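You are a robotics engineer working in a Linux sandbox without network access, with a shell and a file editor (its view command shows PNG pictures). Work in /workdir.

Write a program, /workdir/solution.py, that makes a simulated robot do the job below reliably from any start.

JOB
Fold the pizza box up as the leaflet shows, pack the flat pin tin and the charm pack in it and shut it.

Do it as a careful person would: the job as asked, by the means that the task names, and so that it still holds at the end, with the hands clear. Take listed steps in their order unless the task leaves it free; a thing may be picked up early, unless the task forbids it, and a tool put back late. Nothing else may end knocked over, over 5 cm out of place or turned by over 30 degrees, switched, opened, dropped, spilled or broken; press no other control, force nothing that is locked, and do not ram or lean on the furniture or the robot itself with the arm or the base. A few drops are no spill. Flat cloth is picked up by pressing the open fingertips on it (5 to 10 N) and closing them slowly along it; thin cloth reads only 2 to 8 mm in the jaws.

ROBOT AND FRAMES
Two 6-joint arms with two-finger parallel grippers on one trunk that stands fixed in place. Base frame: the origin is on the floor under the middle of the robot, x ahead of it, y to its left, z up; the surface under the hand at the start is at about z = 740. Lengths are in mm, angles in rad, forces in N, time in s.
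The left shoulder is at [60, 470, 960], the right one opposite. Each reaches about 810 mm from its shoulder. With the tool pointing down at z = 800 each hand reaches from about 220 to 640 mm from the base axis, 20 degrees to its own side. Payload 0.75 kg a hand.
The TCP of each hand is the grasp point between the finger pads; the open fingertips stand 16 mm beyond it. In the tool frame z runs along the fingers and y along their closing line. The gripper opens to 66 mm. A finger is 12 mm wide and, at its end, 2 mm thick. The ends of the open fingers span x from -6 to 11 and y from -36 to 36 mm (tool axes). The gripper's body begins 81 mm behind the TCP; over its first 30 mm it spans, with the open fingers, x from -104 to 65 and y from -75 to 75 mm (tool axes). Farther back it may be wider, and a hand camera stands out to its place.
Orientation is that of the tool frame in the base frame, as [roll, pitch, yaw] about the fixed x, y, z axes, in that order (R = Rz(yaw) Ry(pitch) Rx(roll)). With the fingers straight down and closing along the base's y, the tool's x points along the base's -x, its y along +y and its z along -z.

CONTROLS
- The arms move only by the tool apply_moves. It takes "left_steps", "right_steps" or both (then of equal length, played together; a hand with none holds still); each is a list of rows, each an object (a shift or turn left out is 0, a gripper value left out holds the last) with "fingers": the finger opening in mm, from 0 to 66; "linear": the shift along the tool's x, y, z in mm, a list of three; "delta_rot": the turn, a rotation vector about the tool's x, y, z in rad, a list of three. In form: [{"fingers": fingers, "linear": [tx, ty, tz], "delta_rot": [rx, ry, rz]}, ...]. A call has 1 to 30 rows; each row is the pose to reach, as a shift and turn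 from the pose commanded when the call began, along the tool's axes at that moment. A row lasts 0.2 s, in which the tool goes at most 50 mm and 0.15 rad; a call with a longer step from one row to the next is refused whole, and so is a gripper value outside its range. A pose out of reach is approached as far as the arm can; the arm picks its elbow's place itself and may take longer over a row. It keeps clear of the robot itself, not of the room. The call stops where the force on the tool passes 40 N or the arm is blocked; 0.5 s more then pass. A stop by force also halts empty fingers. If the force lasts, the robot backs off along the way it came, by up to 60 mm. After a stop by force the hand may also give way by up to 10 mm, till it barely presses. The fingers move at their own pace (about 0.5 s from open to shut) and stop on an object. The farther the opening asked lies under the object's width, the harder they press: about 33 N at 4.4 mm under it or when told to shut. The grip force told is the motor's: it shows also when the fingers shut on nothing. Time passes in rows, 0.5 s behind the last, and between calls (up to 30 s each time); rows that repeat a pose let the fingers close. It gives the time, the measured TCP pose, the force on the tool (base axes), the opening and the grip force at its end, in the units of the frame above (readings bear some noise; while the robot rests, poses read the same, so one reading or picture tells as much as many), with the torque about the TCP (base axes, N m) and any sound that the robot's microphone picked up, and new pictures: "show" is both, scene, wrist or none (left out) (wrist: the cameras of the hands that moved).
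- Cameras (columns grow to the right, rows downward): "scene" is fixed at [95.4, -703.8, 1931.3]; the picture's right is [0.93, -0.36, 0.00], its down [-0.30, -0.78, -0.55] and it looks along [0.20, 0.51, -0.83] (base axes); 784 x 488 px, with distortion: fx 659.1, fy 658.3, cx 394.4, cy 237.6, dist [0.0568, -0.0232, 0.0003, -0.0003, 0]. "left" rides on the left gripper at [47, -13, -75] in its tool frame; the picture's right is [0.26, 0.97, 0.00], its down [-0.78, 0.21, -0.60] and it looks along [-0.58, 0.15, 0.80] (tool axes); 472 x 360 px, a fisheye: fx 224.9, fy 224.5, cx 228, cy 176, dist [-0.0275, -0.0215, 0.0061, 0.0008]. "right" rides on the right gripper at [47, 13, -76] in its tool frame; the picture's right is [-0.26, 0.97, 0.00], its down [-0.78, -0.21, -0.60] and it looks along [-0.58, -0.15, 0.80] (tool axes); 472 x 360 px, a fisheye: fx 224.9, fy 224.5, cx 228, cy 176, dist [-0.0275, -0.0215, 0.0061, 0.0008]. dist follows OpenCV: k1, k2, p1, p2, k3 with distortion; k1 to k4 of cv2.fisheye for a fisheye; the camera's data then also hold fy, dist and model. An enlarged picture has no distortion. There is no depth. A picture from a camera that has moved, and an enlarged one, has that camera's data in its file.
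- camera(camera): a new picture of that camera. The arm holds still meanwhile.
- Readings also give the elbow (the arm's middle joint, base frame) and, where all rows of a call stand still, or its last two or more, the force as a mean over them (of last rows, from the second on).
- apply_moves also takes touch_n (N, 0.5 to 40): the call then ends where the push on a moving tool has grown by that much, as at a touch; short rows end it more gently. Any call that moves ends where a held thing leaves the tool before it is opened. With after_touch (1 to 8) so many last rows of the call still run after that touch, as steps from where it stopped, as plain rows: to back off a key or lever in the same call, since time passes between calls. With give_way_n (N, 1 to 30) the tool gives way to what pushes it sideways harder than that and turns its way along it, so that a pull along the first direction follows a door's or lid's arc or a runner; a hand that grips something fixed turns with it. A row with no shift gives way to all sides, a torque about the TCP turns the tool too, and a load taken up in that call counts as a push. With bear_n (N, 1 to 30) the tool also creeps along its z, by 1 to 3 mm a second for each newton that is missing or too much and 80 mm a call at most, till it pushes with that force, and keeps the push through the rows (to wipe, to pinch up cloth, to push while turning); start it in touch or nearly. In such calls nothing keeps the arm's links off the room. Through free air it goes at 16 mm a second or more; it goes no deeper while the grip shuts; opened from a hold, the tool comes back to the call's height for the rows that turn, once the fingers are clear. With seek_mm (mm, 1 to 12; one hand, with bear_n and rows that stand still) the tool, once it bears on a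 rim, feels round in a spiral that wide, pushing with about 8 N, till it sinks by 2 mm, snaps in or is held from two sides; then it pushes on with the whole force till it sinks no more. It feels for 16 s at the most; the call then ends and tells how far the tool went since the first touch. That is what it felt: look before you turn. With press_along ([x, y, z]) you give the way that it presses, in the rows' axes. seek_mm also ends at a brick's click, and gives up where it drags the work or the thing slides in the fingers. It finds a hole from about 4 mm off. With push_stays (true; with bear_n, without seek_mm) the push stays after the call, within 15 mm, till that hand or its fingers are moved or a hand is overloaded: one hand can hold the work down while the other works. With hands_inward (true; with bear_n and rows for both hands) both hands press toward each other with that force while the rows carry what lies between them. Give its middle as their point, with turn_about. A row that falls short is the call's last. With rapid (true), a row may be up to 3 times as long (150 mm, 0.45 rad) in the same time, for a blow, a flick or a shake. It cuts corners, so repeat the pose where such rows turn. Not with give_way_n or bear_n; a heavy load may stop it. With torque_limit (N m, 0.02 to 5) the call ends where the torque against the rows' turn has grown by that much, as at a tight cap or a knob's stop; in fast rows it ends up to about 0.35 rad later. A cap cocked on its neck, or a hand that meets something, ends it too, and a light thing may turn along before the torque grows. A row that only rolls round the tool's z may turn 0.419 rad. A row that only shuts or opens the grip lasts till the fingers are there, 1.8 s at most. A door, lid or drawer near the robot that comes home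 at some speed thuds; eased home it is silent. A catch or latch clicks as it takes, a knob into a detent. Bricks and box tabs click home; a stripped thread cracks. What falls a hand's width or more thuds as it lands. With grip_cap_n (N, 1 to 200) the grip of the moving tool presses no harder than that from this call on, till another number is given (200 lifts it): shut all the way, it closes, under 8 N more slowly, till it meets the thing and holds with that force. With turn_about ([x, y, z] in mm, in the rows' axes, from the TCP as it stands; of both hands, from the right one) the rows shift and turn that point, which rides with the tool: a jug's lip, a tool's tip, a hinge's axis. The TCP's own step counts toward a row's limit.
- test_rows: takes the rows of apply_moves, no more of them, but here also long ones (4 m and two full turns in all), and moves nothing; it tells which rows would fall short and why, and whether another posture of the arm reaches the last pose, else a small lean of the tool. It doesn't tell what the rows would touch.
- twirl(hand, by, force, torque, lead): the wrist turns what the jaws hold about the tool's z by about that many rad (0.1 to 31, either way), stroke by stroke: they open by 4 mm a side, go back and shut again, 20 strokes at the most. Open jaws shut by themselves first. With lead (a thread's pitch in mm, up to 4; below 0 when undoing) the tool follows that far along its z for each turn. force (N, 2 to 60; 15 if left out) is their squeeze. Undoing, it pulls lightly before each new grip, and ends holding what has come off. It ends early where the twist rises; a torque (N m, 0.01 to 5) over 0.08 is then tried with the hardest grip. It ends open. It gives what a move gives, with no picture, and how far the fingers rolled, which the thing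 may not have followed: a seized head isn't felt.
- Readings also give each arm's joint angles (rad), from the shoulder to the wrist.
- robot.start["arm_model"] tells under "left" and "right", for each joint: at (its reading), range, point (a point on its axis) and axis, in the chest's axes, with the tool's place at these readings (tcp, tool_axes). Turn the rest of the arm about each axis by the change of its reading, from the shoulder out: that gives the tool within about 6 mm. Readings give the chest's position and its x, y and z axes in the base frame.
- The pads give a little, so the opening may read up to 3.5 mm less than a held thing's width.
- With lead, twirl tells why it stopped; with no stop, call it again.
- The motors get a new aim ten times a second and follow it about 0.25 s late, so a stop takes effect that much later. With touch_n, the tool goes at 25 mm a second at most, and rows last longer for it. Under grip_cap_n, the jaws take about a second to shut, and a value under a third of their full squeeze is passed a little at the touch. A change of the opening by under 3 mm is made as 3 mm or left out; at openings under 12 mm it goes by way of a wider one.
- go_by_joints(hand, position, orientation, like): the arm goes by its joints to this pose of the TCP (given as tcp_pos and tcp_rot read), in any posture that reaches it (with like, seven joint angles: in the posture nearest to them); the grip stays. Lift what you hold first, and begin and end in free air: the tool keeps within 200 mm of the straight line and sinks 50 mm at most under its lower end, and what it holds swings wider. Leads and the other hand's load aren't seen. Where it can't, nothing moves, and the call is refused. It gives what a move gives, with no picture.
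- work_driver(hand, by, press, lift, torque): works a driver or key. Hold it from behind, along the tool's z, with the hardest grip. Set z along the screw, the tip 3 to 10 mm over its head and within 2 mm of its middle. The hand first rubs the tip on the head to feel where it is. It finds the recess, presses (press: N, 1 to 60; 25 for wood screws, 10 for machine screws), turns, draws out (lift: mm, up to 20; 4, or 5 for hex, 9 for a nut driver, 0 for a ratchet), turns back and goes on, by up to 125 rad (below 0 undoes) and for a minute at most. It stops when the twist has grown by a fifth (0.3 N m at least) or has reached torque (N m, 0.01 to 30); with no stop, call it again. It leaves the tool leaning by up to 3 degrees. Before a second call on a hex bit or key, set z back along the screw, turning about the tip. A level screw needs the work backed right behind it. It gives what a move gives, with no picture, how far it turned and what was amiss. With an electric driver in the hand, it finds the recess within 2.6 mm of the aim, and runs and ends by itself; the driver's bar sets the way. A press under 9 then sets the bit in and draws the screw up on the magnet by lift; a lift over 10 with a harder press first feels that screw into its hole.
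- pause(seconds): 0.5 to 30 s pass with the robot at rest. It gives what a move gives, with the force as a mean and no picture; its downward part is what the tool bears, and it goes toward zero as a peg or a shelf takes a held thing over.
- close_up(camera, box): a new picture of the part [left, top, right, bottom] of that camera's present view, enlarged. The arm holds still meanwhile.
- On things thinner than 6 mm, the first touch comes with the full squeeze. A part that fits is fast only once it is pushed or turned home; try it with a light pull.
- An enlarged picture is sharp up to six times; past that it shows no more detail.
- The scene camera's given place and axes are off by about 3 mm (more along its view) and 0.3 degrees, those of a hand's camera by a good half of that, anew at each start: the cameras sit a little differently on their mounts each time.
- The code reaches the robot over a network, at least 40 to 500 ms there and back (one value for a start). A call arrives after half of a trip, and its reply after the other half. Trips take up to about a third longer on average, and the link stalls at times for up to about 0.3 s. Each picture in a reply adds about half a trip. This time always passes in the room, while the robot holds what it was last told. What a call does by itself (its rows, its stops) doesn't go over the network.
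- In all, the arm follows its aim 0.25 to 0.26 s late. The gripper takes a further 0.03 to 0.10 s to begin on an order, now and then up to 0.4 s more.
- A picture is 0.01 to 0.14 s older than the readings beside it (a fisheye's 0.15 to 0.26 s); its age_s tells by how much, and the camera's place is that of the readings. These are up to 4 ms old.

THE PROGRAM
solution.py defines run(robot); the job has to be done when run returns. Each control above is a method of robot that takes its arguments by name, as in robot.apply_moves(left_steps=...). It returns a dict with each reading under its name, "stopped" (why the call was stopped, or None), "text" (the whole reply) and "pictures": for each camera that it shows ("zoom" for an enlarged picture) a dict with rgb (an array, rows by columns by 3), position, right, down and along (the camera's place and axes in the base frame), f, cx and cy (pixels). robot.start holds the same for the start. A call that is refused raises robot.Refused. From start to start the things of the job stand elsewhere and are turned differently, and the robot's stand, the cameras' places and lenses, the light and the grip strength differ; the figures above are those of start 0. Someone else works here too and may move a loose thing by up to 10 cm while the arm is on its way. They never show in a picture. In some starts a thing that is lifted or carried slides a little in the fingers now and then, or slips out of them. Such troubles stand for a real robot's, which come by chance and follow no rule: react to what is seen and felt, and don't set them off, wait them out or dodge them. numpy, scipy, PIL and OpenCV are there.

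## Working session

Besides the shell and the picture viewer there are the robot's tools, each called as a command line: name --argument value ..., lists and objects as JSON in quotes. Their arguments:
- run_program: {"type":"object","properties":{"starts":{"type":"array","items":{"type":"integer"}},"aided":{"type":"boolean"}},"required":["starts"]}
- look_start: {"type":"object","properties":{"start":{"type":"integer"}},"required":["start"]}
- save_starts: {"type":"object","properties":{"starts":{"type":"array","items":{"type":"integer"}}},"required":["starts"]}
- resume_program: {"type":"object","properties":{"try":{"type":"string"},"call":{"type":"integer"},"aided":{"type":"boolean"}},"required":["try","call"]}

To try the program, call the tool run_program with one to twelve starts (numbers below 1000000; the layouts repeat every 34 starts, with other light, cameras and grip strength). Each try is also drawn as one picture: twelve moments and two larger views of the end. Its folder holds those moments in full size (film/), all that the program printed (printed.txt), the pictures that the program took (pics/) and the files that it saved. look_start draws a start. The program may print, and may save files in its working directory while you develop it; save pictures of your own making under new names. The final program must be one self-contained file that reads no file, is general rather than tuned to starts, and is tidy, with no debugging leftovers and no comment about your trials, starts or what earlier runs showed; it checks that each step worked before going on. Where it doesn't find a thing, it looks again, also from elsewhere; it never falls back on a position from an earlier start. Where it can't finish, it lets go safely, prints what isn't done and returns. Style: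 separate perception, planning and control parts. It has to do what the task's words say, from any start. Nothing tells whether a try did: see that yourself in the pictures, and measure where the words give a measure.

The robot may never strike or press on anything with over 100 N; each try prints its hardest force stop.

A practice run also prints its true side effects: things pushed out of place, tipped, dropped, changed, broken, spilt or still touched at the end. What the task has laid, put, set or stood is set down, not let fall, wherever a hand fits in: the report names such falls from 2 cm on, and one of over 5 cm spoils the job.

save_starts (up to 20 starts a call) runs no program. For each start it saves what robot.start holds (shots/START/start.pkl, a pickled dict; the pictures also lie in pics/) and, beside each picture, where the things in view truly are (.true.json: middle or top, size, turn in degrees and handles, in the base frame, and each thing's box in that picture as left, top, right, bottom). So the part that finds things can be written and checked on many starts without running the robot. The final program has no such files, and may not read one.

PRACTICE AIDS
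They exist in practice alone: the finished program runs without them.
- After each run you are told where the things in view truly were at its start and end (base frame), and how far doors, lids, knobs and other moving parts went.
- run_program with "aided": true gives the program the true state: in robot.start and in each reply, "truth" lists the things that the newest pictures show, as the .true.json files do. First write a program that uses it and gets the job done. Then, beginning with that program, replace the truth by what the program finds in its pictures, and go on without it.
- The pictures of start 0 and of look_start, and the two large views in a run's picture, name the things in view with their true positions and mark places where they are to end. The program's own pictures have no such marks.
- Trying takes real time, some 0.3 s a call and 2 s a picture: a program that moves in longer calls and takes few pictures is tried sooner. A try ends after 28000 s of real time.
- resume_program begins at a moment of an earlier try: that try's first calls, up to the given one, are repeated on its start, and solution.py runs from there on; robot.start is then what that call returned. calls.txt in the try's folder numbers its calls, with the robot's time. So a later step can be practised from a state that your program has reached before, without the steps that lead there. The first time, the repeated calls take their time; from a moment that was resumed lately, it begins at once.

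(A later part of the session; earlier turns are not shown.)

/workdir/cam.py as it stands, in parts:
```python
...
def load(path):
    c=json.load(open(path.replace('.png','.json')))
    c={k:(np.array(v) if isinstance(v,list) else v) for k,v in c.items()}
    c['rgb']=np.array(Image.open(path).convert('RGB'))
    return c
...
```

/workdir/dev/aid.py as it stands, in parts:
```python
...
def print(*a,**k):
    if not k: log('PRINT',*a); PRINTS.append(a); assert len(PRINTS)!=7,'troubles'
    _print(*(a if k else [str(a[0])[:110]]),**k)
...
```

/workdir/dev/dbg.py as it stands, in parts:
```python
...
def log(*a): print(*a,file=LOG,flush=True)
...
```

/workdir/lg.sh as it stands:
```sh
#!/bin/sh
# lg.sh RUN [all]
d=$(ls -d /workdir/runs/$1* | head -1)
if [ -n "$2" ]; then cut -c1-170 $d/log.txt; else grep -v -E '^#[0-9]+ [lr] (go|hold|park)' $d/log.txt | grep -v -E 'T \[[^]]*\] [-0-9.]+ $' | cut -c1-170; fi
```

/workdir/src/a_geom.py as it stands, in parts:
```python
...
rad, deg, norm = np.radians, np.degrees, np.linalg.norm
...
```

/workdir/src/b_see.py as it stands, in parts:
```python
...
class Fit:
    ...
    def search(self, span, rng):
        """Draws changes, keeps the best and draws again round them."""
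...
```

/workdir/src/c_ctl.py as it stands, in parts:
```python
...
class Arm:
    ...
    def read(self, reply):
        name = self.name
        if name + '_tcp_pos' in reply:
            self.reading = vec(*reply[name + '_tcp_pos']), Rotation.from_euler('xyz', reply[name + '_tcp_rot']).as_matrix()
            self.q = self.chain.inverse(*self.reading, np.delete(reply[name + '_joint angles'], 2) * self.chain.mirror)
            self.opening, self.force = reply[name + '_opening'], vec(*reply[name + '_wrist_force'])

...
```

```bash
cd /workdir && ./lg.sh 129_start26 all | sed -n 1,200p | cut -c1-200
```

```text
===== calibrate
#4 r go [ -20. -270.  150.] err [ 1.3 -0.5  0.3] F [2. 1. 6.] o 66.0
#5 l calibrate [-60.  90. 130.] err [ 1.4  3.  -1.4] F [-9. 11.  0.] o 66.0
  #7 S0 calibrate l n328 q0.73 T [440. -41.] -0.0 E [-1.2 -0.9  0.1] 
#8 l calibrate [-40. 140.  70.] err [-0.3  2.  -3.5] F [ 1. -2.  5.] o 66.0
  #10 S1 calibrate l n366 q0.85 T [440. -41.] 0.0 E [-1.5  0.   0.3] 
#11 l calibrate [-20.  70.  60.] err [-0.8 -3.   1.6] F [-9. 12.  2.] o 66.0
  #13 S2 calibrate l n235 q0.86 T [440. -41.] 0.0 E [-1.9  0.  -0.1] 
#14 l go [-20. 270. 150.] err [-2.4  0.9 -1.2] F [ 6. -4. -5.] o 66.0
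#15 r calibrate [-60. -90. 130.] err [-0.1 -0.1 -1.8] F [ -9. -10.  -1.] o 66.0
  #17 S3 calibrate r n372 q0.78 T [440. -40.] 0.1 E [-0.5 -1.2 -0.1] 
#18 r calibrate [ -40. -140.   70.] err [ 0.   1.2 -0.4] F [2. 1. 4.] o 66.0
  #20 S4 calibrate r n329 q0.86 T [440. -41.] -0.0 E [-0.4 -0.3 -0. ] 
#21 r calibrate [-20. -70.  60.] err [ 0.8 -0.1  0.7] F [ -9. -10.   2.] o 66.0
  #23 S5 calibrate r n205 q0.78 T [440. -41.] 0.0 E [ 0.1 -0.   0.4] 
== state calibrate at call 23 clock 27.0
===== survey
#24 l go [ -8. 331. 200.] err [ 2.1 -1.2  2.2] F [-0.  0. -8.] o 66.0
  #26 S6 things [0.56, 0.87] [('charm pack', [418.0, 283.0, 762.0], [-2.5, 2.0], -1)]
#27 l go [-108.  261.  200.] err [1.6 0.2 0.4] F [10. -9.  1.] o 66.0
  #29 S7 things [0.59, 0.94] [('charm pack', [419.0, 284.0, 762.0], [-1.0, 3.5], -1)]
#30 l go [ 52. 240. 200.] err [ 1.4 -1.3  0.8] F [-15.  10.  -4.] o 66.0
  #32 S8 things [0.57, 0.28] []
#33 l go [ 83. 440. 200.] err [0.1 0.1 2.5] F [17. -3.  0.] o 66.0
  #35 S9 things [0.94, 0.38] [('flat pin tin', [444.0, 373.0, 762.0], [-1.5, 2.0], 0)]
== state survey at call 35 clock 38.8
===== fold_sides
#36 l go [-20. 270. 150.] err [-1.7  1.5  0.3] F [13. -8. -2.] o 66.0
#37 r go [ -0. -62.  78.] err [-0.9 -0.   0.1] F [3. 2. 5.] o 66.0
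  #39 S10 drag r n279 q0.70 T [440. -41.] 0.0 E [ 0.5  0.1 -0. ] 
#40 r drag [ -0. -62.   3.] err [-2.7 -1.5 -0.7] F [-7. -7. 10.] o 66.0
#41 r drag [ -36. -126.  113.] err [ 1.2 -2.1 -0.4] F [-2. -1. -7.] o 66.0
  #43 S11 drag r n316 q0.80 T [413. -96.] -1.8 E [-0.6  0.2  0. ] 
#44 l go [-20. 270. 150.] err [-1.5 -0.  -1.5] F [-9.  7.  0.] o 66.0
#45 r go [ -0. -62.  78.] err [-3.2 -0.6 -2.1] F [-6. -6.  1.] o 66.0
  #47 S12 drag r n278 q0.78 T [413. -96.] -1.8 E [ 0.3  0.4 -0. ] 
#48 r drag [ -0. -62.   3.] err [0.4 0.8 0.1] F [ 0.  1. 15.] o 65.4
#49 r drag [ -7. -71. 113.] err [-2.1 -2.2 -0.1] F [-2. -1. -7.] o 66.0
  #51 S13 drag r n300 q0.77 T [ 409. -103.] -1.4 E [-0.4 -0.5 -0.1] 
#52 r go [116. -10.  78.] err [-0.7 -1.8  0.3] F [-5. -4.  3.] o 24.0
  #54 S14 hold r n156 q0.72 T [ 409. -103.] -1.7 E [-0.1 -0.7 -0.1] 
#55 r hold [116. -10.   3.] err [ 1.2 -0.1 -0.5] F [-13.  -7.  25.] o 23.8
#56 l go [-145.   20.   70.] err [-2.   0.4 -2.9] F [-0.  3.  5.] o 50.0
  #58 S15 lift_edge l n310 q0.64 T [ 410. -102.] -1.5 E [-0.8 -1.3 -0. ] 
#59 l lift_edge [-145.   20.    0.] err [-0.2 -3.3  1.3] F [-5.  8.  3.] o 50.0
#60 l lift_edge [-140.   20.    0.] err [ 0.7  0.4 -0.4] F [-17.  12.   5.] o 52.0
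#60 r lift_edge [116. -11.   3.] err [ 1.3 -0.1 -0.6] F [-1. -1. 25.] o 23.8
#62 l lift_edge [-64.  20. 173.] err [ 1.1  2.4 -1.2] F [-21.  15.   2.] o 51.6
#63 l lift_edge [-162.   20.  105.] err [ 0.1  0.5 -2.6] F [-1.  2. -6.] o 50.0
#63 r lift_edge [116. -11.   3.] err [ 1.6 -0.6 -0.7] F [ 8.  4. 27.] o 23.8
#64 r release [116. -11.  93.] err [ 1.9 -1.2  3. ] F [-3. -1. -7.] o 24.0
  #66 S16 crease_far r n163 q0.87 h0.83 T [ 409. -102.] -1.9 E [-0.5 -0.6 -0.2] side+=10(-0)
#67 r go [ -20. -270.  150.] err [1.2 2.8 2.4] F [10.  2. -2.] o 65.6
#68 l go [  0. 105.  78.] err [-4.3  1.1 -0.3] F [-4.  4.  4.] o 20.0
  #70 S17 hold l n237 q0.84 T [ 409. -103.] -1.8 E [-1.1 -1.  -0.2] 
#71 l hold [  0. 105.   3.] err [ 1.3  0.3 -0.9] F [-13.  14.  26.] o 20.0
#72 r go [151. -30.  72.] err [-3.9  0.6 -2.8] F [-10.  -6.   3.] o 65.6
  #74 S18 sweep r n204 q0.84 T [ 409. -102.] -1.9 E [-1.2 -1.5 -0. ] 
#76 r sweep [ 55. -30.  23.] err [2.9 2.2 3.8] F [13.  6. 11.] o 66.0
#77 r insist [ 55. -30.  23.] err [1.2 2.4 2.1] F [15.  6. 15.] o 66.0
#78 r insist [ 55. -30.  23.] err [0.2 2.5 0.6] F [15.  3. 17.] o 66.0
#79 r insist [ 55. -30.  23.] err [-1.2  1.9 -0.3] F [21.  7. 20.] o 66.0
#80 r insist [ 55. -30.  23.] err [-2.5  1.9 -0.9] F [12.  2. 24.] o 66.0
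#81 r insist [ 55. -30.  23.] err [-3.   1.8 -2.1] F [14.  2. 24.] o 66.0
#82 r sweep [111. -30. 103.] err [ 2.2 -0.9  1.7] F [-3.  0. -6.] o 65.6
#83 r go [ -0. -55. 135.] err [3.  1.1 3.2] F [12. 10. -1.] o 65.6
  #85 S19 sweep r n247 q0.72 h0.78 T [ 402. -105.] -4.9 E [0.6 1.1 0.1] side+=88(+0) front ear+=-18(+6) back ear+=-18(+2)
#86 r go [ -20. -270.  150.] err [ 0.8  2.1 -0.5] F [10.  3. -2.] o 65.6
#87 l go [-116.   10.   78.] err [-0.7  1.3  0.7] F [-1.  2.  3.] o 24.0
  #89 S20 hold l n205 q0.79 T [ 402. -106.] -4.8 E [-0.2  0.9 -0. ] 
#90 l hold [-116.   10.    3.] err [-1.2  0.6 -0.7] F [-7. 16. 28.] o 24.0
#91 r go [ 92. -30. 107.] err [-2.6 -0.9 -2.4] F [-14.  -9.  -0.] o 35.6
  #93 S21 take_wall r n173 q0.76 T [ 402. -106.] -4.8 E [-0.3  0.3 -0.1] front ear+=-18(+6)
#94 r take_wall [ 92. -30.  27.] err [ 1.3 -0.  -1.7] F [6. 2. 4.] o 2.0
#95 r tip_base [ 90. -30.  37.] err [ 1.6 -1.  -0.3] F [-15.  -5.   3.] o 2.0
#96 r tip_base [ 90. -30. 107.] err [ 6.  -1.9  2.6] F [-2. -0. -7.] o 35.8
#97 l release [-116.   11.   93.] err [-0.4 -0.1  1.1] F [-0.  2. -7.] o 24.0
  #99 S22 crease_near l n224 q0.82 h0.77 T [ 402. -107.] -5.2 E [-0.3  0.1  0.1] side-=11(-0) side+=84(+4) front ear+=-18(+6)
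#100 r go [ -20. -270.  150.] err [ 1.3 -1.8  0.8] F [11.  3. -2.] o 66.0
#101 l go [  0. 105.  78.] err [ 0.3  0.3 -1.2] F [ 3. -3.  5.] o 20.0
  #103 S23 hold l n207 q0.75 T [ 402. -108.] -5.1 E [-0.6 -0.9 -0.2] 
#104 l hold [ -0. 105.   3.] err [ 2.1 -1.5  0. ] F [ 8. -6. 23.] o 20.0
#105 r go [-151.  -30.   72.] err [ 1.8 -0.2 -2.8] F [ 0. -0.  4.] o 66.0
  #107 S24 sweep r n232 q0.84 T [ 402. -108.] -5.1 E [ 0.2 -0.6 -0.5] 
#109 r sweep [-55. -30.  23.] err [-0.2  0.9  4.8] F [-19. -11.  18.] o 66.0
#110 r insist [-55. -30.  23.] err [1.9 0.8 3.1] F [-14.  -5.  18.] o 66.0
#111 r insist [-55. -30.  23.] err [3.2 0.9 1.1] F [-19.  -9.  20.] o 66.0
#112 r insist [-55. -30.  23.] err [ 4.5  1.1 -0.2] F [-20.  -8.  21.] o 66.0
#113 r sweep [-111.  -30.  103.] err [1.9 1.  2.3] F [-0. -1. -7.] o 66.0
#114 r go [ -0. -55. 135.] err [ 1.8 -0.2  2.8] F [-11.  -8.  -1.] o 66.0
  #116 S25 sweep r n252 q0.71 h0.93 T [ 407. -106.] -3.4 E [ 0.3 -0.2 -0.3] side-=87(-0) front ear-=-17(+5) back ear-=-17(+5)
== state fold_sides at call 116 clock 185.0
===== fold_ears
#117 r go [ 144. -119.   83.] err [-2.6 -3.3 -4.7] F [-7. -1.  3.] o 66.0
  #119 S26 turn_ear r n231 q0.77 T [ 407. -106.] -3.7 E [-0.1 -1.1 -0.3] front ear-=-17(+5) back ear-=-17(+5)
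#121 r turn_ear [ 81. -57.  15.] err [1.6 0.4 0.8] F [-12.  -5.   4.] o 0.0
#122 r turn_ear [  58. -133.  102.] err [-1.4 -0.5 -0.8] F [ 3.  1. -7.] o 66.0
#123 r go [  -0. -133.  135.] err [ 2.4 -0.2  3.1] F [-1. -0. -6.] o 66.0
  #125 S27 turn_ear r n332 q0.65 h0.71 T [ 407. -106.] -3.6 E [-0.1  0.1 -0.4] side+=79(-1) front ear-=-17(+5) back ear+=87(+1)
#126 r go [-142. -120.   83.] err [2.5 0.5 3.1] F [ 3. -1.  5.] o 66.0
  #128 S28 turn_ear r n317 q0.78 T [ 407. -106.] -3.4 E [-0.2  0.  -0.2] 
#130 r turn_ear [-81. -57.  15.] err [0.3 1.9 0.7] F [ 9.  5. -5.] o 0.0
#131 r turn_ear [ -58. -133.  102.] err [ 1.4 -0.3  1.2] F [10.  5. -6.] o 66.0
#132 r go [  -0. -133.  135.] err [-1.8 -1.1 -1.6] F [-9. -6. -2.] o 66.0
  #134 S29 turn_ear r n337 q0.70 h0.83 T [ 407. -106.] -3.4 E [-0.4  0.1 -0.6] side-=78(-1) back ear-=89(+0)
#135 l go [-20. 270. 150.] err [-0.3 -1.7  1.5] F [10. -8. -3.] o 66.0
#136 r go [ -0. -66.  78.] err [-2.6  1.2 -0.5] F [3. 1. 4.] o 19.6
  #138 S30 hold r n173 q0.85 T [ 407. -107.] -3.4 E [-0.3  0.4 -0.4] 
#139 r hold [ -0. -66.   3.] err [ 0.4  2.9 -0.5] F [-10.  -6.  25.] o 19.6
#140 l go [143. 119.  83.] err [-0.6  4.6 -5.5] F [-19.  13.   3.] o 66.0
  #142 S31 turn_ear l n220 q0.72 T [ 408. -106.] -3.5 E [-1.1 -0.4 -0.6] 
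#144 l turn_ear [81. 57. 15.] err [-0.5 -0.2 -0.8] F [-16.  14.   6.] o 0.0
#145 l turn_ear [ 58. 133. 102.] err [-0.2  0.6  0.3] F [ 11. -10.  -5.] o 66.0
#146 l go [ -0. 133. 135.] err [-0.2  0.8 -0.1] F [-13.  16.  -2.] o 66.0
  #148 S32 turn_ear l n290 q0.69 h0.88 T [ 408. -106.] -3.4 E [-1.  -0.2 -0.3] front ear+=88(-1)
#149 l go [-142.  120.   83.] err [0.6 1.5 0.7] F [ 1. -2.  5.] o 66.0
  #151 S33 turn_ear l n344 q0.66 T [ 408. -106.] -3.4 E [-0.6 -0.5 -0.3] 
#153 l turn_ear [-81.  57.  15.] err [ 1.5  0.5 -0.8] F [ 13. -16.  -8.] o 0.0
#154 l turn_ear [-58. 133. 102.] err [ 1.9 -0.   0.6] F [ 10. -12.  -5.] o 66.0
#155 l go [ -0. 133. 135.] err [ 0.9  0.9 -2.8] F [-12.  14.  -2.] o 66.0
  #157 S34 turn_ear l n305 q0.67 h0.81 T [ 408. -106.] -3.3 E [-0.6 -0.4 -0.4] front ear-=85(-1)
== state fold_ears at call 157 clock 256.8
```

```bash
cd /workdir && ls -la runs/128_start26 | head; sed -n 55,80p runs/128_start26/calls.txt | cut -c1-300; cat runs/128_start26/pics/062_right.json
```

```text
total 1728
drwxr-xr-x   4 agent agent    4096 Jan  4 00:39 .
drwxr-xr-x 162 agent agent    4096 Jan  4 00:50 ..
-rw-r--r--   1 agent agent    3358 Jan  1  1970 calls.txt
drwxr-xr-x   2 agent agent    4096 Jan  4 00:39 film
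-rw-r--r--   1 agent agent 1647131 Jan  1  1970 film.png
drwxr-xr-x   2 agent agent    4096 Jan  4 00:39 pics
-rw-r--r--   1 agent agent     244 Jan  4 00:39 printed.txt
-rw-r--r--   1 agent agent   90258 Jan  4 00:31 solution.py
55 101.6 s apply_moves
56 101.7 s camera
57 104.2 s camera
58 106.8 s apply_moves
59 106.9 s camera
60 110.6 s apply_moves
61 113.1 s apply_moves
62 113.2 s camera
63 116.8 s apply_moves
64 118.8 s apply_moves
65 125.5 s apply_moves
66 127.8 s apply_moves
67 133.2 s apply_moves
68 136.8 s apply_moves
69 136.9 s camera
70 139.6 s apply_moves
71 141.4 s apply_moves
72 141.5 s camera
73 145.1 s apply_moves
74 147.5 s apply_moves
75 147.6 s camera
76 154.4 s apply_moves
77 155.8 s apply_moves
78 157.0 s apply_moves
79 158.0 s apply_moves
80 159.0 s apply_moves
{"position": [512.3, -184.1, 904.3], "right": [-0.9635, 0.2466, 0.1043], "down": [0.2151, 0.4811, 0.8499], "along": [0.1594, 0.8413, -0.5166], "f": 224.9, "cx": 228.0, "cy": 176.0, "fy": 224.5, "dist": [-0.0275, -0.0215, 0.0061, 0.0008], "model": "fisheye", "age_s": 0.16}
```

```bash
cd /workdir && cat mont.py; python3 - <<'E'
import cv2,numpy as np
n='048_right 052_left 062_right 066_left 071_left 072_right 075_right 079_left 088_right 092_left 095_right 107_right 110_left 114_right 120_left 123_left 126_left 130_right 134_right 137_right'.split()
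ims=[]
for k in n:
    im=cv2.imread(f'runs/128_start26/pics/{k}.png')[:, 40:430].copy(); cv2.putText(im,k,(5,18),0,.6,(0,255,0),2); ims.append(im)
cv2.imwrite('m0.png',np.vstack([np.hstack(ims[i:i+5]) for i in range(0,20,5)]))
E
```

```text
import sys,glob
from PIL import Image,ImageDraw
run=sorted(glob.glob('runs/'+sys.argv[1]+'*'))[0]; pat=sys.argv[2] if len(sys.argv)>2 else '*'
fs=sorted(f for p in pat.split(',') for f in glob.glob(f'{run}/pics/{p}.png'))
cols=int(sys.argv[3]) if len(sys.argv)>3 else 4; w=int(sys.argv[4]) if len(sys.argv)>4 else 472; h=int(w*.7)
W=Image.new('RGB',(w*cols,h*((len(fs)+cols-1)//cols)))
for i,f in enumerate(fs):
    im=Image.open(f).convert('RGB'); s=min(w/im.width,h/im.height); im=im.resize((int(im.width*s),int(im.height*s)),Image.LANCZOS); ImageDraw.Draw(im).text((3,3),f.split('/')[-1][:-4],fill=(255,0,0)); W.paste(im,(w*(i%cols),h*(i//cols)))
W.save('m0.png')
```

View /workdir/m0.png

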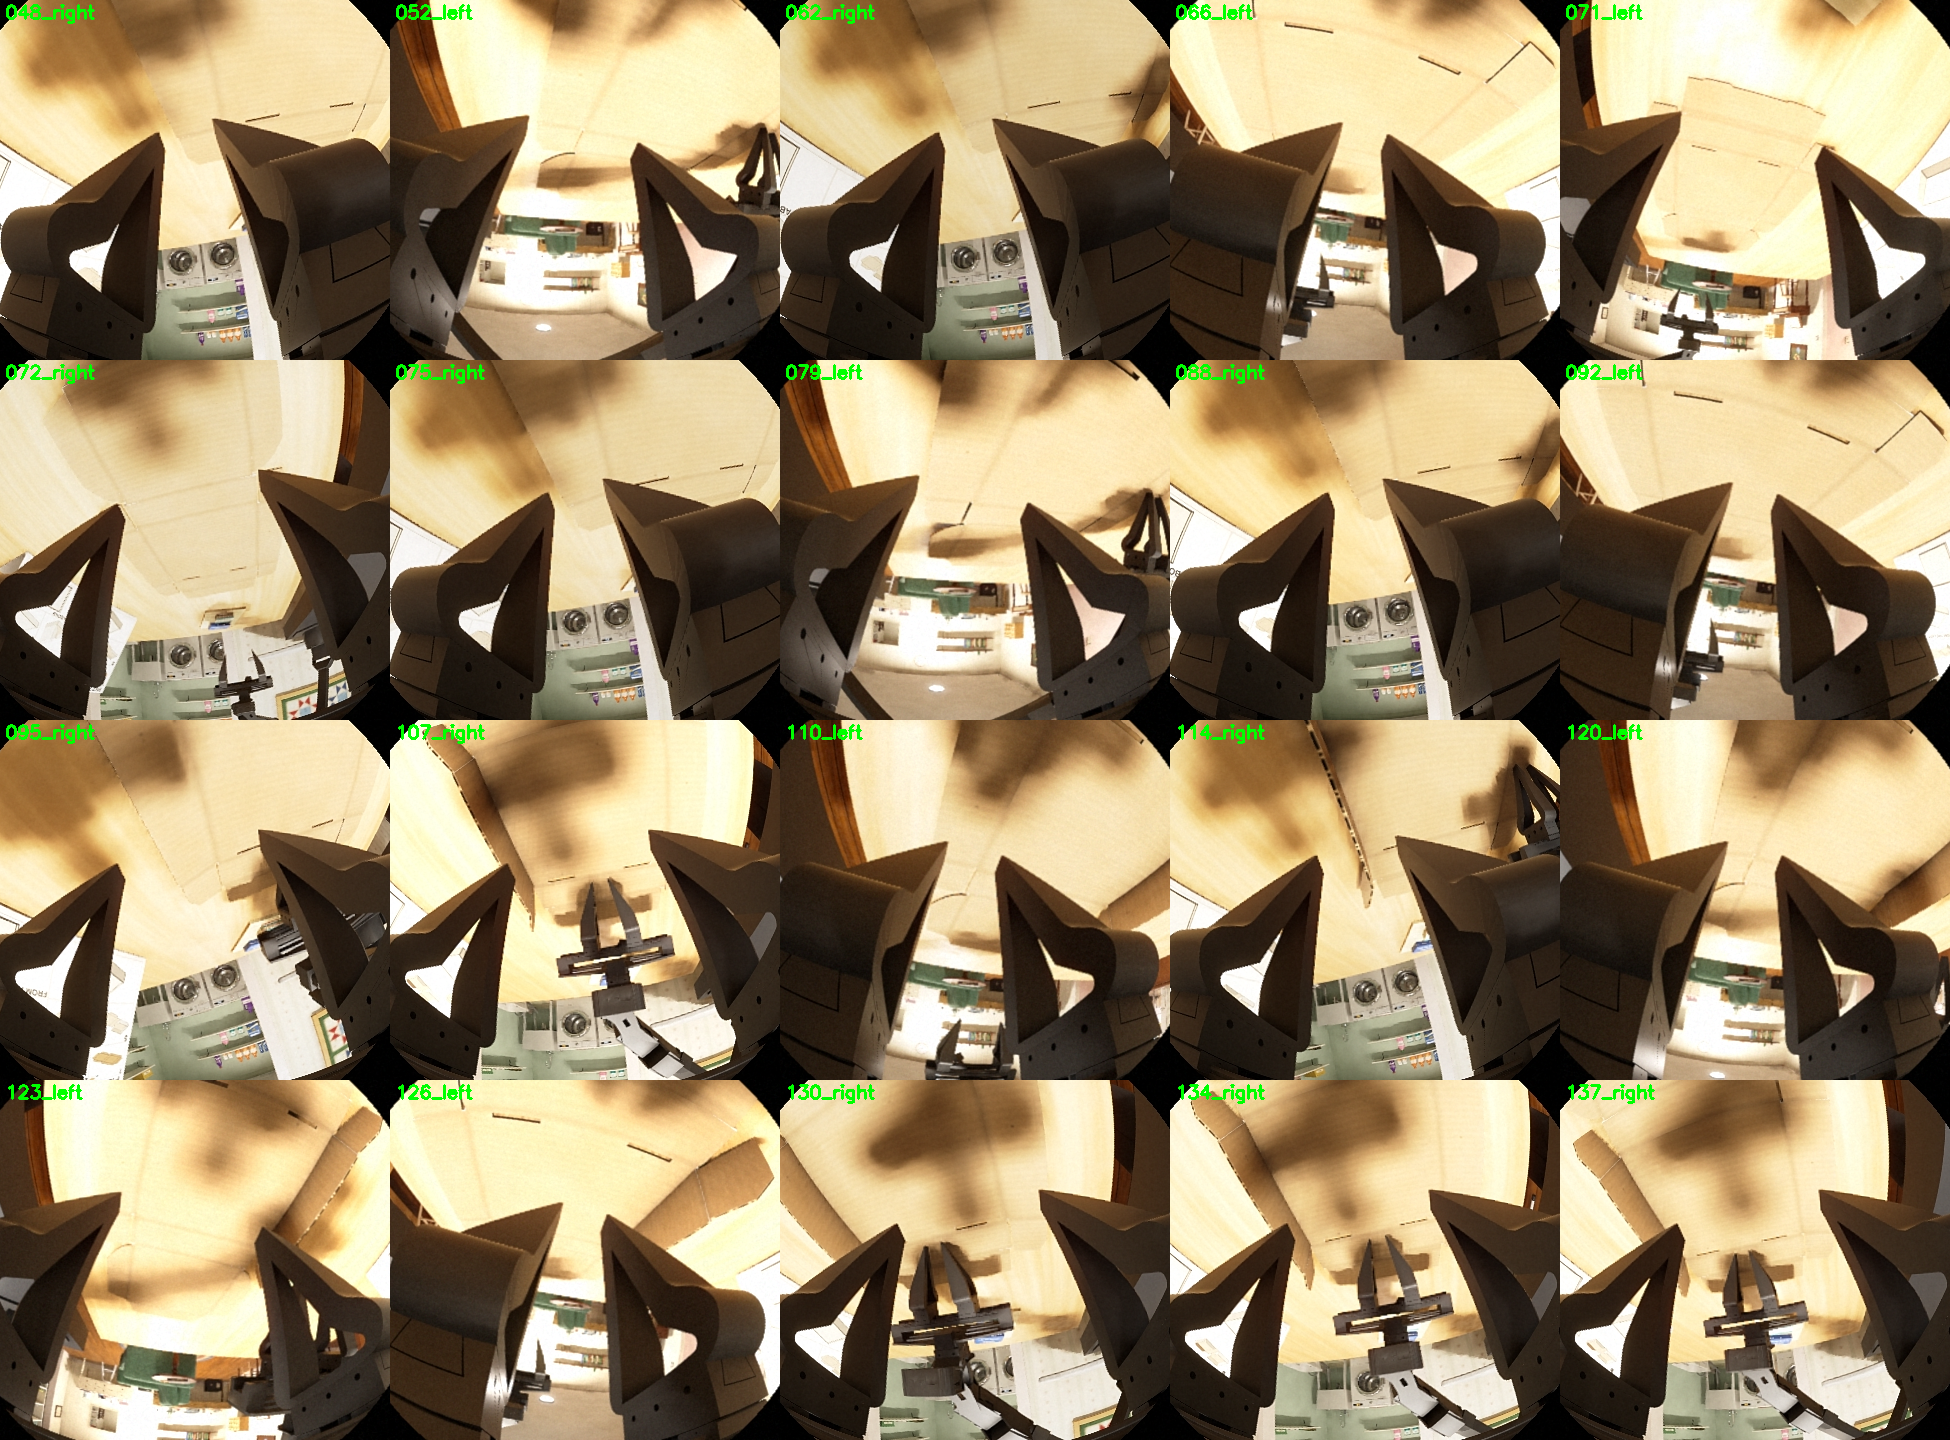

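```bash
cd /workdir && cat src/a_geom.py; ls dev
```

```text
"""Folds a pizza box from its flat blank, packs two things in it and shuts it.

The file has four parts: models (the arms and the box), perception, control and planning.
Lengths are in mm and forces in N; angles are in rad unless their name or use says degrees.
"""
import re
from collections import namedtuple
from types import SimpleNamespace

import cv2
import numpy as np
from scipy.ndimage import gaussian_filter1d
from scipy.spatial.transform import Rotation

X, Y, Z = np.eye(3)
TABLE = 740.0
FINGER_END = 15.6
rad, deg, norm = np.radians, np.degrees, np.linalg.norm


# ======================================================================== models

def vec(*values):
    return np.array(values, float)


def unit(v):
    return np.asarray(v, float) / norm(v)


def turn(v):
    """The rotation matrix of a rotation vector."""
    return Rotation.from_rotvec(v).as_matrix()


def rotvec(R):
    return Rotation.from_matrix(R).as_rotvec()


def rot_y(a):
    c, s = np.cos(a), np.sin(a)
    return np.array([[c, 0, s], [0, 1, 0], [-s, 0, c]])


def rot_z(a):
    c, s = np.cos(a), np.sin(a)
    return np.array([[c, -s, 0], [s, c, 0], [0, 0, 1]])


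def frame(z, y):
    """The tool orientation with the fingers along z and closing as nearly along y as may be."""
    z = unit(z)
    y = unit(y - z * np.dot(y, z))
    return np.c_[np.cross(y, z), y, z]


def wrap(a):
    return (a + np.pi) % (2 * np.pi) - np.pi


class Chain:
    """The kinematics of one arm: waist, shoulder, elbow, forearm roll, wrist pitch, wrist roll."""
    LOW = vec(-3.05, -1.81, .035, -3.05, -1.83, -2.9)
    HIGH = vec(3.05, 1.22, 3.1, 3.05, 2.199, 2.9)
    UPPER, FORE, HAND = vec(59.55, 0, 300), 300., 199.8

    def __init__(self, name):
        left = name == 'left'
        self.shoulder = vec(60, 470 if left else -470, 960)
        self.mirror = vec(-1, 1, 1, -1, 1, -1) if left else np.ones(6)

    def forward(self, q):
        """The TCP, the tool's axes, and each joint's axis and a point on it."""
        R1 = rot_z(q[0])
        R2 = R1 @ rot_y(q[1])
        R3 = R2 @ rot_y(q[2])
        R4 = R3 @ rot_z(q[3])
        R5 = R4 @ rot_y(q[4])
        elbow = self.shoulder + R2 @ self.UPPER
        wrist = elbow + R3[:, 2] * self.FORE
        axes = np.array([Z, R1[:, 1], R2[:, 1], R3[:, 2], R4[:, 1], R5[:, 2]])
        points = np.array([self.shoulder, self.shoulder, elbow, wrist, wrist, wrist])
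        return wrist + R5[:, 2] * self.HAND, R5 @ rot_z(q[5]), axes, points

    def inverse(self, p, R, near=None):
        w = p - R[:, 2] * self.HAND - self.shoulder
        upper, offset = norm(self.UPPER), np.arctan2(self.UPPER[0], self.UPPER[2])
        bend = np.arccos(np.clip((w @ w - upper ** 2 - self.FORE ** 2) / (2 * upper * self.FORE), -1, 1))
        lean = np.arctan2(np.hypot(w[0], w[1]), w[2]) - np.arctan2(self.FORE * np.sin(bend),
                                                                   upper + self.FORE * np.cos(bend))
        arm = vec(np.arctan2(w[1], w[0]), lean - offset, bend + offset)
        M = (rot_z(arm[0]) @ rot_y(lean + bend)).T @ R
        a, b, c = np.arctan2(M[1, 2], M[0, 2]), np.arccos(np.clip(M[2, 2], -1, 1)), np.arctan2(M[2, 1], -M[2, 0])
        both = np.r_[arm, a, b, c], np.r_[arm, wrap(a + np.pi), -b, wrap(c + np.pi)]
        return both[0] if near is None else min(both, key=lambda q: np.abs(q - near).sum())

    def levers(self, q, point, direction):
        """The lever (m) about each joint of a force on a point that is given in the tool frame."""
        p, R, axes, points = self.forward(q)
        return np.einsum('ij,ij->i', np.cross(p + R @ point - points, direction), axes) / 1000

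    def weight_levers(self, q):
        return self.levers(q, vec(10, 0, -110), -Z)


def mirrored(half):
    return half + [(-x, y) for x, y in half[::-1]]


class Box:
    """The blank as a tree of stiff panels. Its frame lies under the middle of the base, y toward the front wall."""
    THICK = 3.
    STRIP = 'front wall', 'wall top', 'inner wall'
    # name: parent, a point of the crease, the direction away from it, the outline (clockwise; * for each side)
    PANELS = {
        'base': (None, None, None, mirrored([(91.5, 96.5), (91.5, -96.5)])),
        'side*': ('base', (91.5, 0), (1, 0), [(91.5, 93.5), (141, 93.5), (141, -93.5), (91.5, -93.5)]),
        'front ear*': ('side*', (0, 93.5), (0, 1), [(95, 153.7), (129.3, 153.7), (139, 133.6), (139, 93.5), (95, 93.5)]),
        'back ear*': ('side*', (0, -93.5), (0, -1),
                      [(95, -93.5), (139, -93.5), (139, -130.7), (128, -149.8), (95, -149.8)]),
        'front wall': ('base', (0, 96.5), (0, 1), mirrored([(93.4, 145.5), (93.4, 96.5)])),
        'wall top': ('front wall', (0, 145.5), (0, 1), mirrored([(88.9, 152.5), (88.9, 145.5)])),
        'inner wall': ('wall top', (0, 152.5), (0, 1), mirrored([(86.3, 200.1), (88.6, 152.5)])),
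        'back wall': ('base', (0, -96.5), (0, -1), mirrored([(92, -96.5), (92, -146)])),
        'lid': ('back wall', (0, -146), (0, -1), mirrored([(87.3, -146), (87.3, -328.7)])),
        'wing*': ('lid', (87.3, 0), (1, 0), [(87.3, -152.7), (95.3, -152.7), (108.5, -164.2), (119, -180.7),
                                             (128, -198.8), (128, -307), (87.3, -322.5)]),
        'flap': ('lid', (0, -328.7), (0, -1), mirrored([(81.6, -328.7), (70.4, -369.2)])),
    }

    def __init__(self):
        self.parent, self.pivot, self.out, self.outline = {}, {}, {}, {}
        for key, (parent, pivot, out, outline) in self.PANELS.items():
            for s in (-1, 1) if '*' in key else (1,):
                mark = '+' if s > 0 else '-'
                name = key.replace('*', mark)
                self.outline[name] = (np.array(outline) * (s, 1))[::s]
                if parent:
                    self.parent[name] = parent.replace('*', mark)
                    self.pivot[name] = vec(s * pivot[0], pivot[1], self.THICK / 2)
                    self.out[name] = vec(s * out[0], out[1], 0)
        self.names = list(self.outline)

    def poses(self, folds):
        """For each panel (R, t), which take its points from the flat blank to where these folds (degrees) put them."""
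        poses = {'base': (np.eye(3), np.zeros(3))}
        for name, parent in self.parent.items():
            R, t = poses[parent]
            fold = turn(np.cross(self.out[name], Z) * rad(folds.get(name, 0.)))
            poses[name] = R @ fold, t + R @ (self.pivot[name] - fold @ self.pivot[name])
        return poses

    def place(self, panel, point, folds):
        """Where a point of the flat blank comes to lie, and how its panel is turned."""
        R, t = self.poses(folds)[panel]
        return R @ point + t, R

    @staticmethod
    def rests(crease):
        """The ways in which a crease, with those that are folded together with it, may come to rest."""
        if crease in Box.STRIP:
            names = Box.STRIP
            folds = (0, 0, 0), (20, 5, 5), (48, 10, 8), (58, 30, 2), (50, 50, 12), (48, 52, 33), (52, 35, 70), (90, 80, 100)
        elif crease in ('back wall', 'lid'):
            names, folds = ('back wall', 'lid'), ((0, 0), (0, 20), (0, 40), (25, 20), (45, 30), (50, 50), (70, 60), (88, 75), (89, 91))
        else:
            names, folds = (crease,), [(a,) for a in range(-5, 96, 20)]
        return [dict(zip(names, f)) for f in folds]

    def carries(self, name, panel):
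        """Whether the crease of the first panel moves the second."""
        while panel != 'base' and panel != name:
            panel = self.parent[panel]
        return panel == name


BOX = Box()

# colour: weights of red, green and blue that bring it out; stripes: where it has that colour, across its width;
# quarters: the quarter turns from its length along which a hand may come to take it
Thing = namedtuple('Thing', 'name length width colour stripes quarters')
THINGS = (Thing('flat pin tin', 75, 48, (-.6, -.4, 1), ((-24, 24),), (0, 2)),
          Thing('charm pack', 57, 57, (-1.7, 1.7, 0), ((-28.5, -15), (15, 28.5)), (0, 1, 2, 3)))
aid.py
bench.py
dbg.py
dry.py
e1.py
e10.py
e11.py
e12.py
e13.py
e14.py
e15.py
e16.py
e17.py
e18.py
e19.py
e2.py
e20.py
e21.py
e22.py
e23.py
e24.py
e25.py
e26.py
e27.py
e28.py
e3.py
e4.py
e5.py
e6.py
e7.py
e8.py
e9.py
ed.py
ev.py
f1.py
f2.py
f3.py
f4.py
f5.py
f6.py
f7.py
f8.py
fit0.pkl
fit1.py
fit2.py
fit22.pkl
fit5.pkl
g1.py
kin.py
lay.py
lib0.py
lib1.py
ov.py
peek.py
plot.py
pv.py
see0.py
state.py
t1.py
t10.py
t11.py
t2.py
t3.py
t4.py
t5.py
t6.py
t7.py
t8.py
t9.py
tt.py
tv.py
why.py
x1.py
x2.py
x20.py
x21.py
x22.py
x23.py
x24.py
x25.py
x26.py
x3.py
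x4.py
```

```bash
cd /workdir && grep -h ALT runs/1[01]*/log.txt | cut -c1-190 | tail -50
```

```text
  #188 S8 take_stock l n369 q0.70 h0.70 ALT T [ 405. -106.] -2.6 E [ 0.9  0.2 -0.4] front wall=48(-3) wall top=55(-9) inner wall=19(-8)
  #213 S13 latch l n398 q0.74 h0.83 ALT T [ 377. -132.] -13.6 E [4.8 0.2 0. ] wall top=34(+12) inner wall=20(-9)
  #156 S1 take_stock l n420 q0.70 ALT T [ 426. -131.] -25.0 E [ 3.9 32.2  0.1] side-=84(-15) front ear-=86(-12)
  #183 S8 lift l n271 q0.79 h0.44 ALT T [ 399. -106.] -0.6 E [ 1.8 -1.6 -0.2] front wall=8(-7)
  #212 S14 take_stock l n367 q0.68 h0.65 ALT T [ 397. -104.] 0.2 E [ 2.3  0.6 -0.4] front ear-=86(-11) front wall=48(-3) wall top=55(-8) inner wall=20(-8)
  #207 S9 take_stock l n405 q0.63 h0.68 ALT T [ 406. -106.] -2.4 E [-1.1 -0.3  0.1] side-=71(+3) side+=71(+4) front wall=60(-15) wall top=32(+10) inner wall=1(+37)
  #212 S1 take_stock l n400 q0.73 h0.84 ALT T [ 404. -105.] -2.0 E [ 0.3  0.2 -0.2] front wall=50(-5) wall top=57(-16) inner wall=22(+16)
  #212 S1 take_stock l n365 q0.76 h0.87 ALT T [ 404. -105.] -2.2 E [ 0.8  0.  -0.2] front ear+=92(-5) front wall=51(+0) wall top=57(-7) inner wall=25(-13)
  #212 S1 take_stock l n364 q0.76 h0.89 ALT T [ 405. -105.] -2.4 E [ 0.9  0.1 -0.1] front wall=51(+0) wall top=57(-6) inner wall=22(-10)
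  #202 S45 latch l n371 q0.75 h0.86 ALT T [ 399. -103.] 2.6 E [ 1.   0.7 -0.5] side-=81(+1) front wall=52(-7) wall top=31(+24) inner wall=68(-53)
  #205 S46 latch l n396 q0.76 h0.87 ALT T [ 399. -103.] 2.6 E [-0.2  0.6 -0.3] front wall=52(-6) wall top=31(+10) inner wall=68(-31)
  #249 S53 take_stock l n405 q0.78 h0.86 ALT T [ 398. -105.] 4.0 E [-0.   0.7 -0.3] front wall=53(-8) wall top=31(+11) inner wall=70(-31)
  #251 S54 take_stock r n563 q0.77 h0.75 ALT T [ 398. -105.] 4.0 E [ 0.8 -0.1 -0.1] 
  #63 S14 sweep r n249 q0.68 h0.67 ALT T [ 401. -111.] -2.6 E [ 0.7  2.  -0.4] side+=22(-5)
  #66 S15 sweep r n321 q0.68 h0.36 ALT T [ 401. -111.] -2.4 E [ 0.4 -0.1 -0.4] side+=22(-6)
  #69 S16 sweep r n326 q0.74 h0.63 ALT T [ 401. -111.] -2.6 E [ 0.6 -0.8 -0.4] side+=22(-5)
  #253 S55 lift r n452 q0.69 h0.67 ALT T [406. -48.] 0.3 E [-1.1  1.6 -0.2] back wall=3(-1) lid=18(+1)
  #256 S56 lift r n476 q0.67 h0.59 ALT T [406. -48.] 0.3 E [-1.4  0.5 -0.4] 
  #83 S17 take_stock l n344 q0.82 ALT T [ 393. -105.] -2.7 E [-1.1  0.5  0.1] side+=69(+1)
  #224 S49 take_stock l n363 q0.72 h0.74 ALT T [ 396. -101.] 0.2 E [-0.   1.  -0.1] front wall=52(-7) wall top=26(+27) inner wall=40(-25)
  #49 S11 crease_far r n135 q0.92 h1.00 ALT T [ 410. -104.] -1.5 E [ 0.7 -0.4  0.1] side+=9(+76)
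  #203 S45 take_stock l n412 q0.65 h0.65 ALT T [ 404. -110.] -0.6 E [-2.1  2.4 -0.1] front wall=51(-6) wall top=51(-7) inner wall=18(+20) wing-=9(-9)
  #270 S60 lift r n419 q0.58 h0.38 ALT T [406. -46.] 0.2 E [0.2 0.1 0.1] lid=21(+7) wing-=9(-9)
  #273 S61 lift r n476 q0.69 h0.67 ALT T [406. -46.] 0.2 E [0.4 0.6 0.3] wing-=9(-9)
  #250 S14 take_stock l n360 q0.71 h0.71 ALT T [ 398. -102.] 0.2 E [-0.7  0.8  0. ] front ear-=106(-25) front wall=52(-8) wall top=38(+13) inner wall=11(+2)
  #246 S14 take_stock l n358 q0.74 h0.80 ALT T [ 397. -102.] 0.1 E [ 0.3  1.1 -0.2] front wall=51(-7) wall top=30(+24) inner wall=49(-34)
  #281 S9 latch l n396 q0.70 h0.72 ALT T [ 393. -103.] -0.8 E [ 0.4  1.8 -0.1] side-=75(+2) front wall=52(-7) wall top=22(+18) inner wall=68(-30)
  #284 S10 latch l n372 q0.75 h0.82 ALT T [ 393. -103.] -0.8 E [0.1 1.  0.4] front wall=52(-6) wall top=22(+33) inner wall=68(-52)
  #352 S21 latch l n375 q0.72 h0.83 ALT T [ 373. -118.] -12.1 E [3.6 5.  0.3] side-=78(+2) front wall=46(-3) wall top=27(+28) inner wall=54(-39)
  #355 S22 latch l n402 q0.76 h0.88 ALT T [ 373. -118.] -12.1 E [2.7 4.3 0.3] wall top=27(+27) inner wall=54(-39)
  #434 S35 latch l n374 q0.76 h0.81 ALT T [ 397. -109.] -0.9 E [ 0.6  1.4 -0. ] front ear-=89(-4) front wall=52(+5) wall top=21(+10) inner wall=69(-66)
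  #437 S36 latch l n371 q0.81 h0.92 ALT T [ 397. -109.] -0.9 E [0.6 1.6 0.2] front ear-=84(+1) front wall=52(-6) wall top=21(+34) inner wall=69(-54)
  #509 S48 latch l n388 q0.76 h0.86 ALT T [ 391. -102.] -2.3 E [0.8 1.8 0.2] side-=77(+2) front wall=52(-7) wall top=21(+20) inner wall=74(-37)
  #512 S49 latch l n405 q0.83 h0.97 ALT T [ 391. -102.] -2.3 E [0.8 1.5 0.2] front wall=52(-7) wall top=21(+18) inner wall=74(-36)
  #578 S60 latch l n359 q0.77 h0.85 ALT T [395. -92.] -1.3 E [-0.7  1.3  0.1] front ear-=88(+5) front wall=52(-7) wall top=30(+20) inner wall=74(-62)
  #581 S61 latch l n370 q0.79 h0.89 ALT T [395. -92.] -1.3 E [0.2 1.  0. ] front ear-=84(+9) front wall=52(-7) wall top=30(+20) inner wall=74(-62)
  #657 S74 latch l n376 q0.77 h0.83 ALT T [ 402. -106.] 1.1 E [ 0.6  1.5 -0.2] front ear-=84(+9) front ear+=88(+6) front wall=52(-7) wall top=31(+19) inner wall=74(-62)
  #660 S75 latch l n372 q0.80 h0.88 ALT T [ 402. -106.] 1.1 E [0.3 1.7 0. ] front ear-=84(+9) front ear+=88(+6) front wall=52(-6) wall top=31(+12) inner wall=74(-61)
  #121 S26 turn_ear r n346 q0.58 h0.62 ALT T [ 403. -102.] -3.2 E [-0.1  0.8 -0.7] side+=79(+0) front ear-=-19(+7) front ear+=-24(+8) back ear+=88(+0)
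  #124 S27 turn_ear r n395 q0.62 h0.62 ALT T [ 403. -102.] -2.9 E [ 0.2 -0.  -0.1] front ear+=-24(+8)
  #117 S24 turn_ear r n338 q0.69 h0.58 ALT T [ 411. -113.] 0.1 E [-0.7  1.  -0.1] side-=78(+2) front ear+=-25(+12) back ear-=89(+0)
  #120 S25 turn_ear r n342 q0.70 h0.62 ALT T [ 412. -112.] -3.0 E [-0.   0.9 -0.7] side-=79(+3) front ear-=-21(+8) front ear+=-27(+13) back ear-=91(+2)
  #201 S43 take_stock l n365 q0.77 h0.92 ALT T [ 402. -106.] -0.7 E [-0.   4.5 -0. ] front wall=51(-6) wall top=38(+6) inner wall=1(+12)
  #417 S87 sweep r n442 q0.68 h0.79 ALT T [403. -45.] -1.4 E [0.2 1.3 0.7] wing-=95(-6)
```

```bash
cd /workdir && cat > dev/t12.py <<'E'
import pickle,glob,re,numpy as np
for d in sorted(glob.glob('runs/1[012]*')):
    try: M=pickle.load(open(d+'/moves.pkl','rb')); L=open(d+'/log.txt').read().split('\n')
    except Exception: continue
    out=[]
    for m in M:
        if m['tag']=='sweep' and np.linalg.norm(m['push'])>9:
            i=next(i for i,l in enumerate(L) if l.startswith(f"#{m['n']} {m['hand'][0]} sweep"))
            e=np.array(re.search(r'err \[([^]]*)\]',L[i])[1].split(),float)
            nx=next((l for l in L[i:] if ' S' in l and ' q' in l),'')
            r=re.search(r'(side|wing)[+-]=\d+',nx)
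            out.append(f"{e@m['push']/np.linalg.norm(m['push']):.0f}:{r[0] if r else '?'}")
    if out: print(d[5:],*out)
E
python3 dev/t12.py
```

```text
109_start12 -2:side+=80 -3:side-=83
109_start14 22:side+=22 -5:side+=87 -2:side-=80 2:wing+=94 1:wing-=88
109_start15 -3:side+=82 -3:side-=81
109_start16 -1:side+=79 -4:side-=85 3:wing+=93 -0:wing-=89
113_start12 -3:side+=90 -4:side-=88
113_start15 -3:side+=88 -3:side-=87
117_start15 -3:side+=89 -4:side-=87 2:wing+=94 1:wing-=90
117_start17 -3:side+=89 -3:side-=87 2:wing+=94 2:wing-=92
117_start19 -3:side+=90 -2:side-=88 3:wing+=95 2:wing-=94
117_start20 -3:side+=91 -3:side-=89 2:wing+=95 2:wing-=95
117_start21 -3:side+=90 -3:side-=87 2:wing+=94 0:wing-=90
117_start23 -4:side+=91 -2:side-=90 2:wing+=95 1:wing-=93
129_start26 -5:side+=88 -4:side-=87
```

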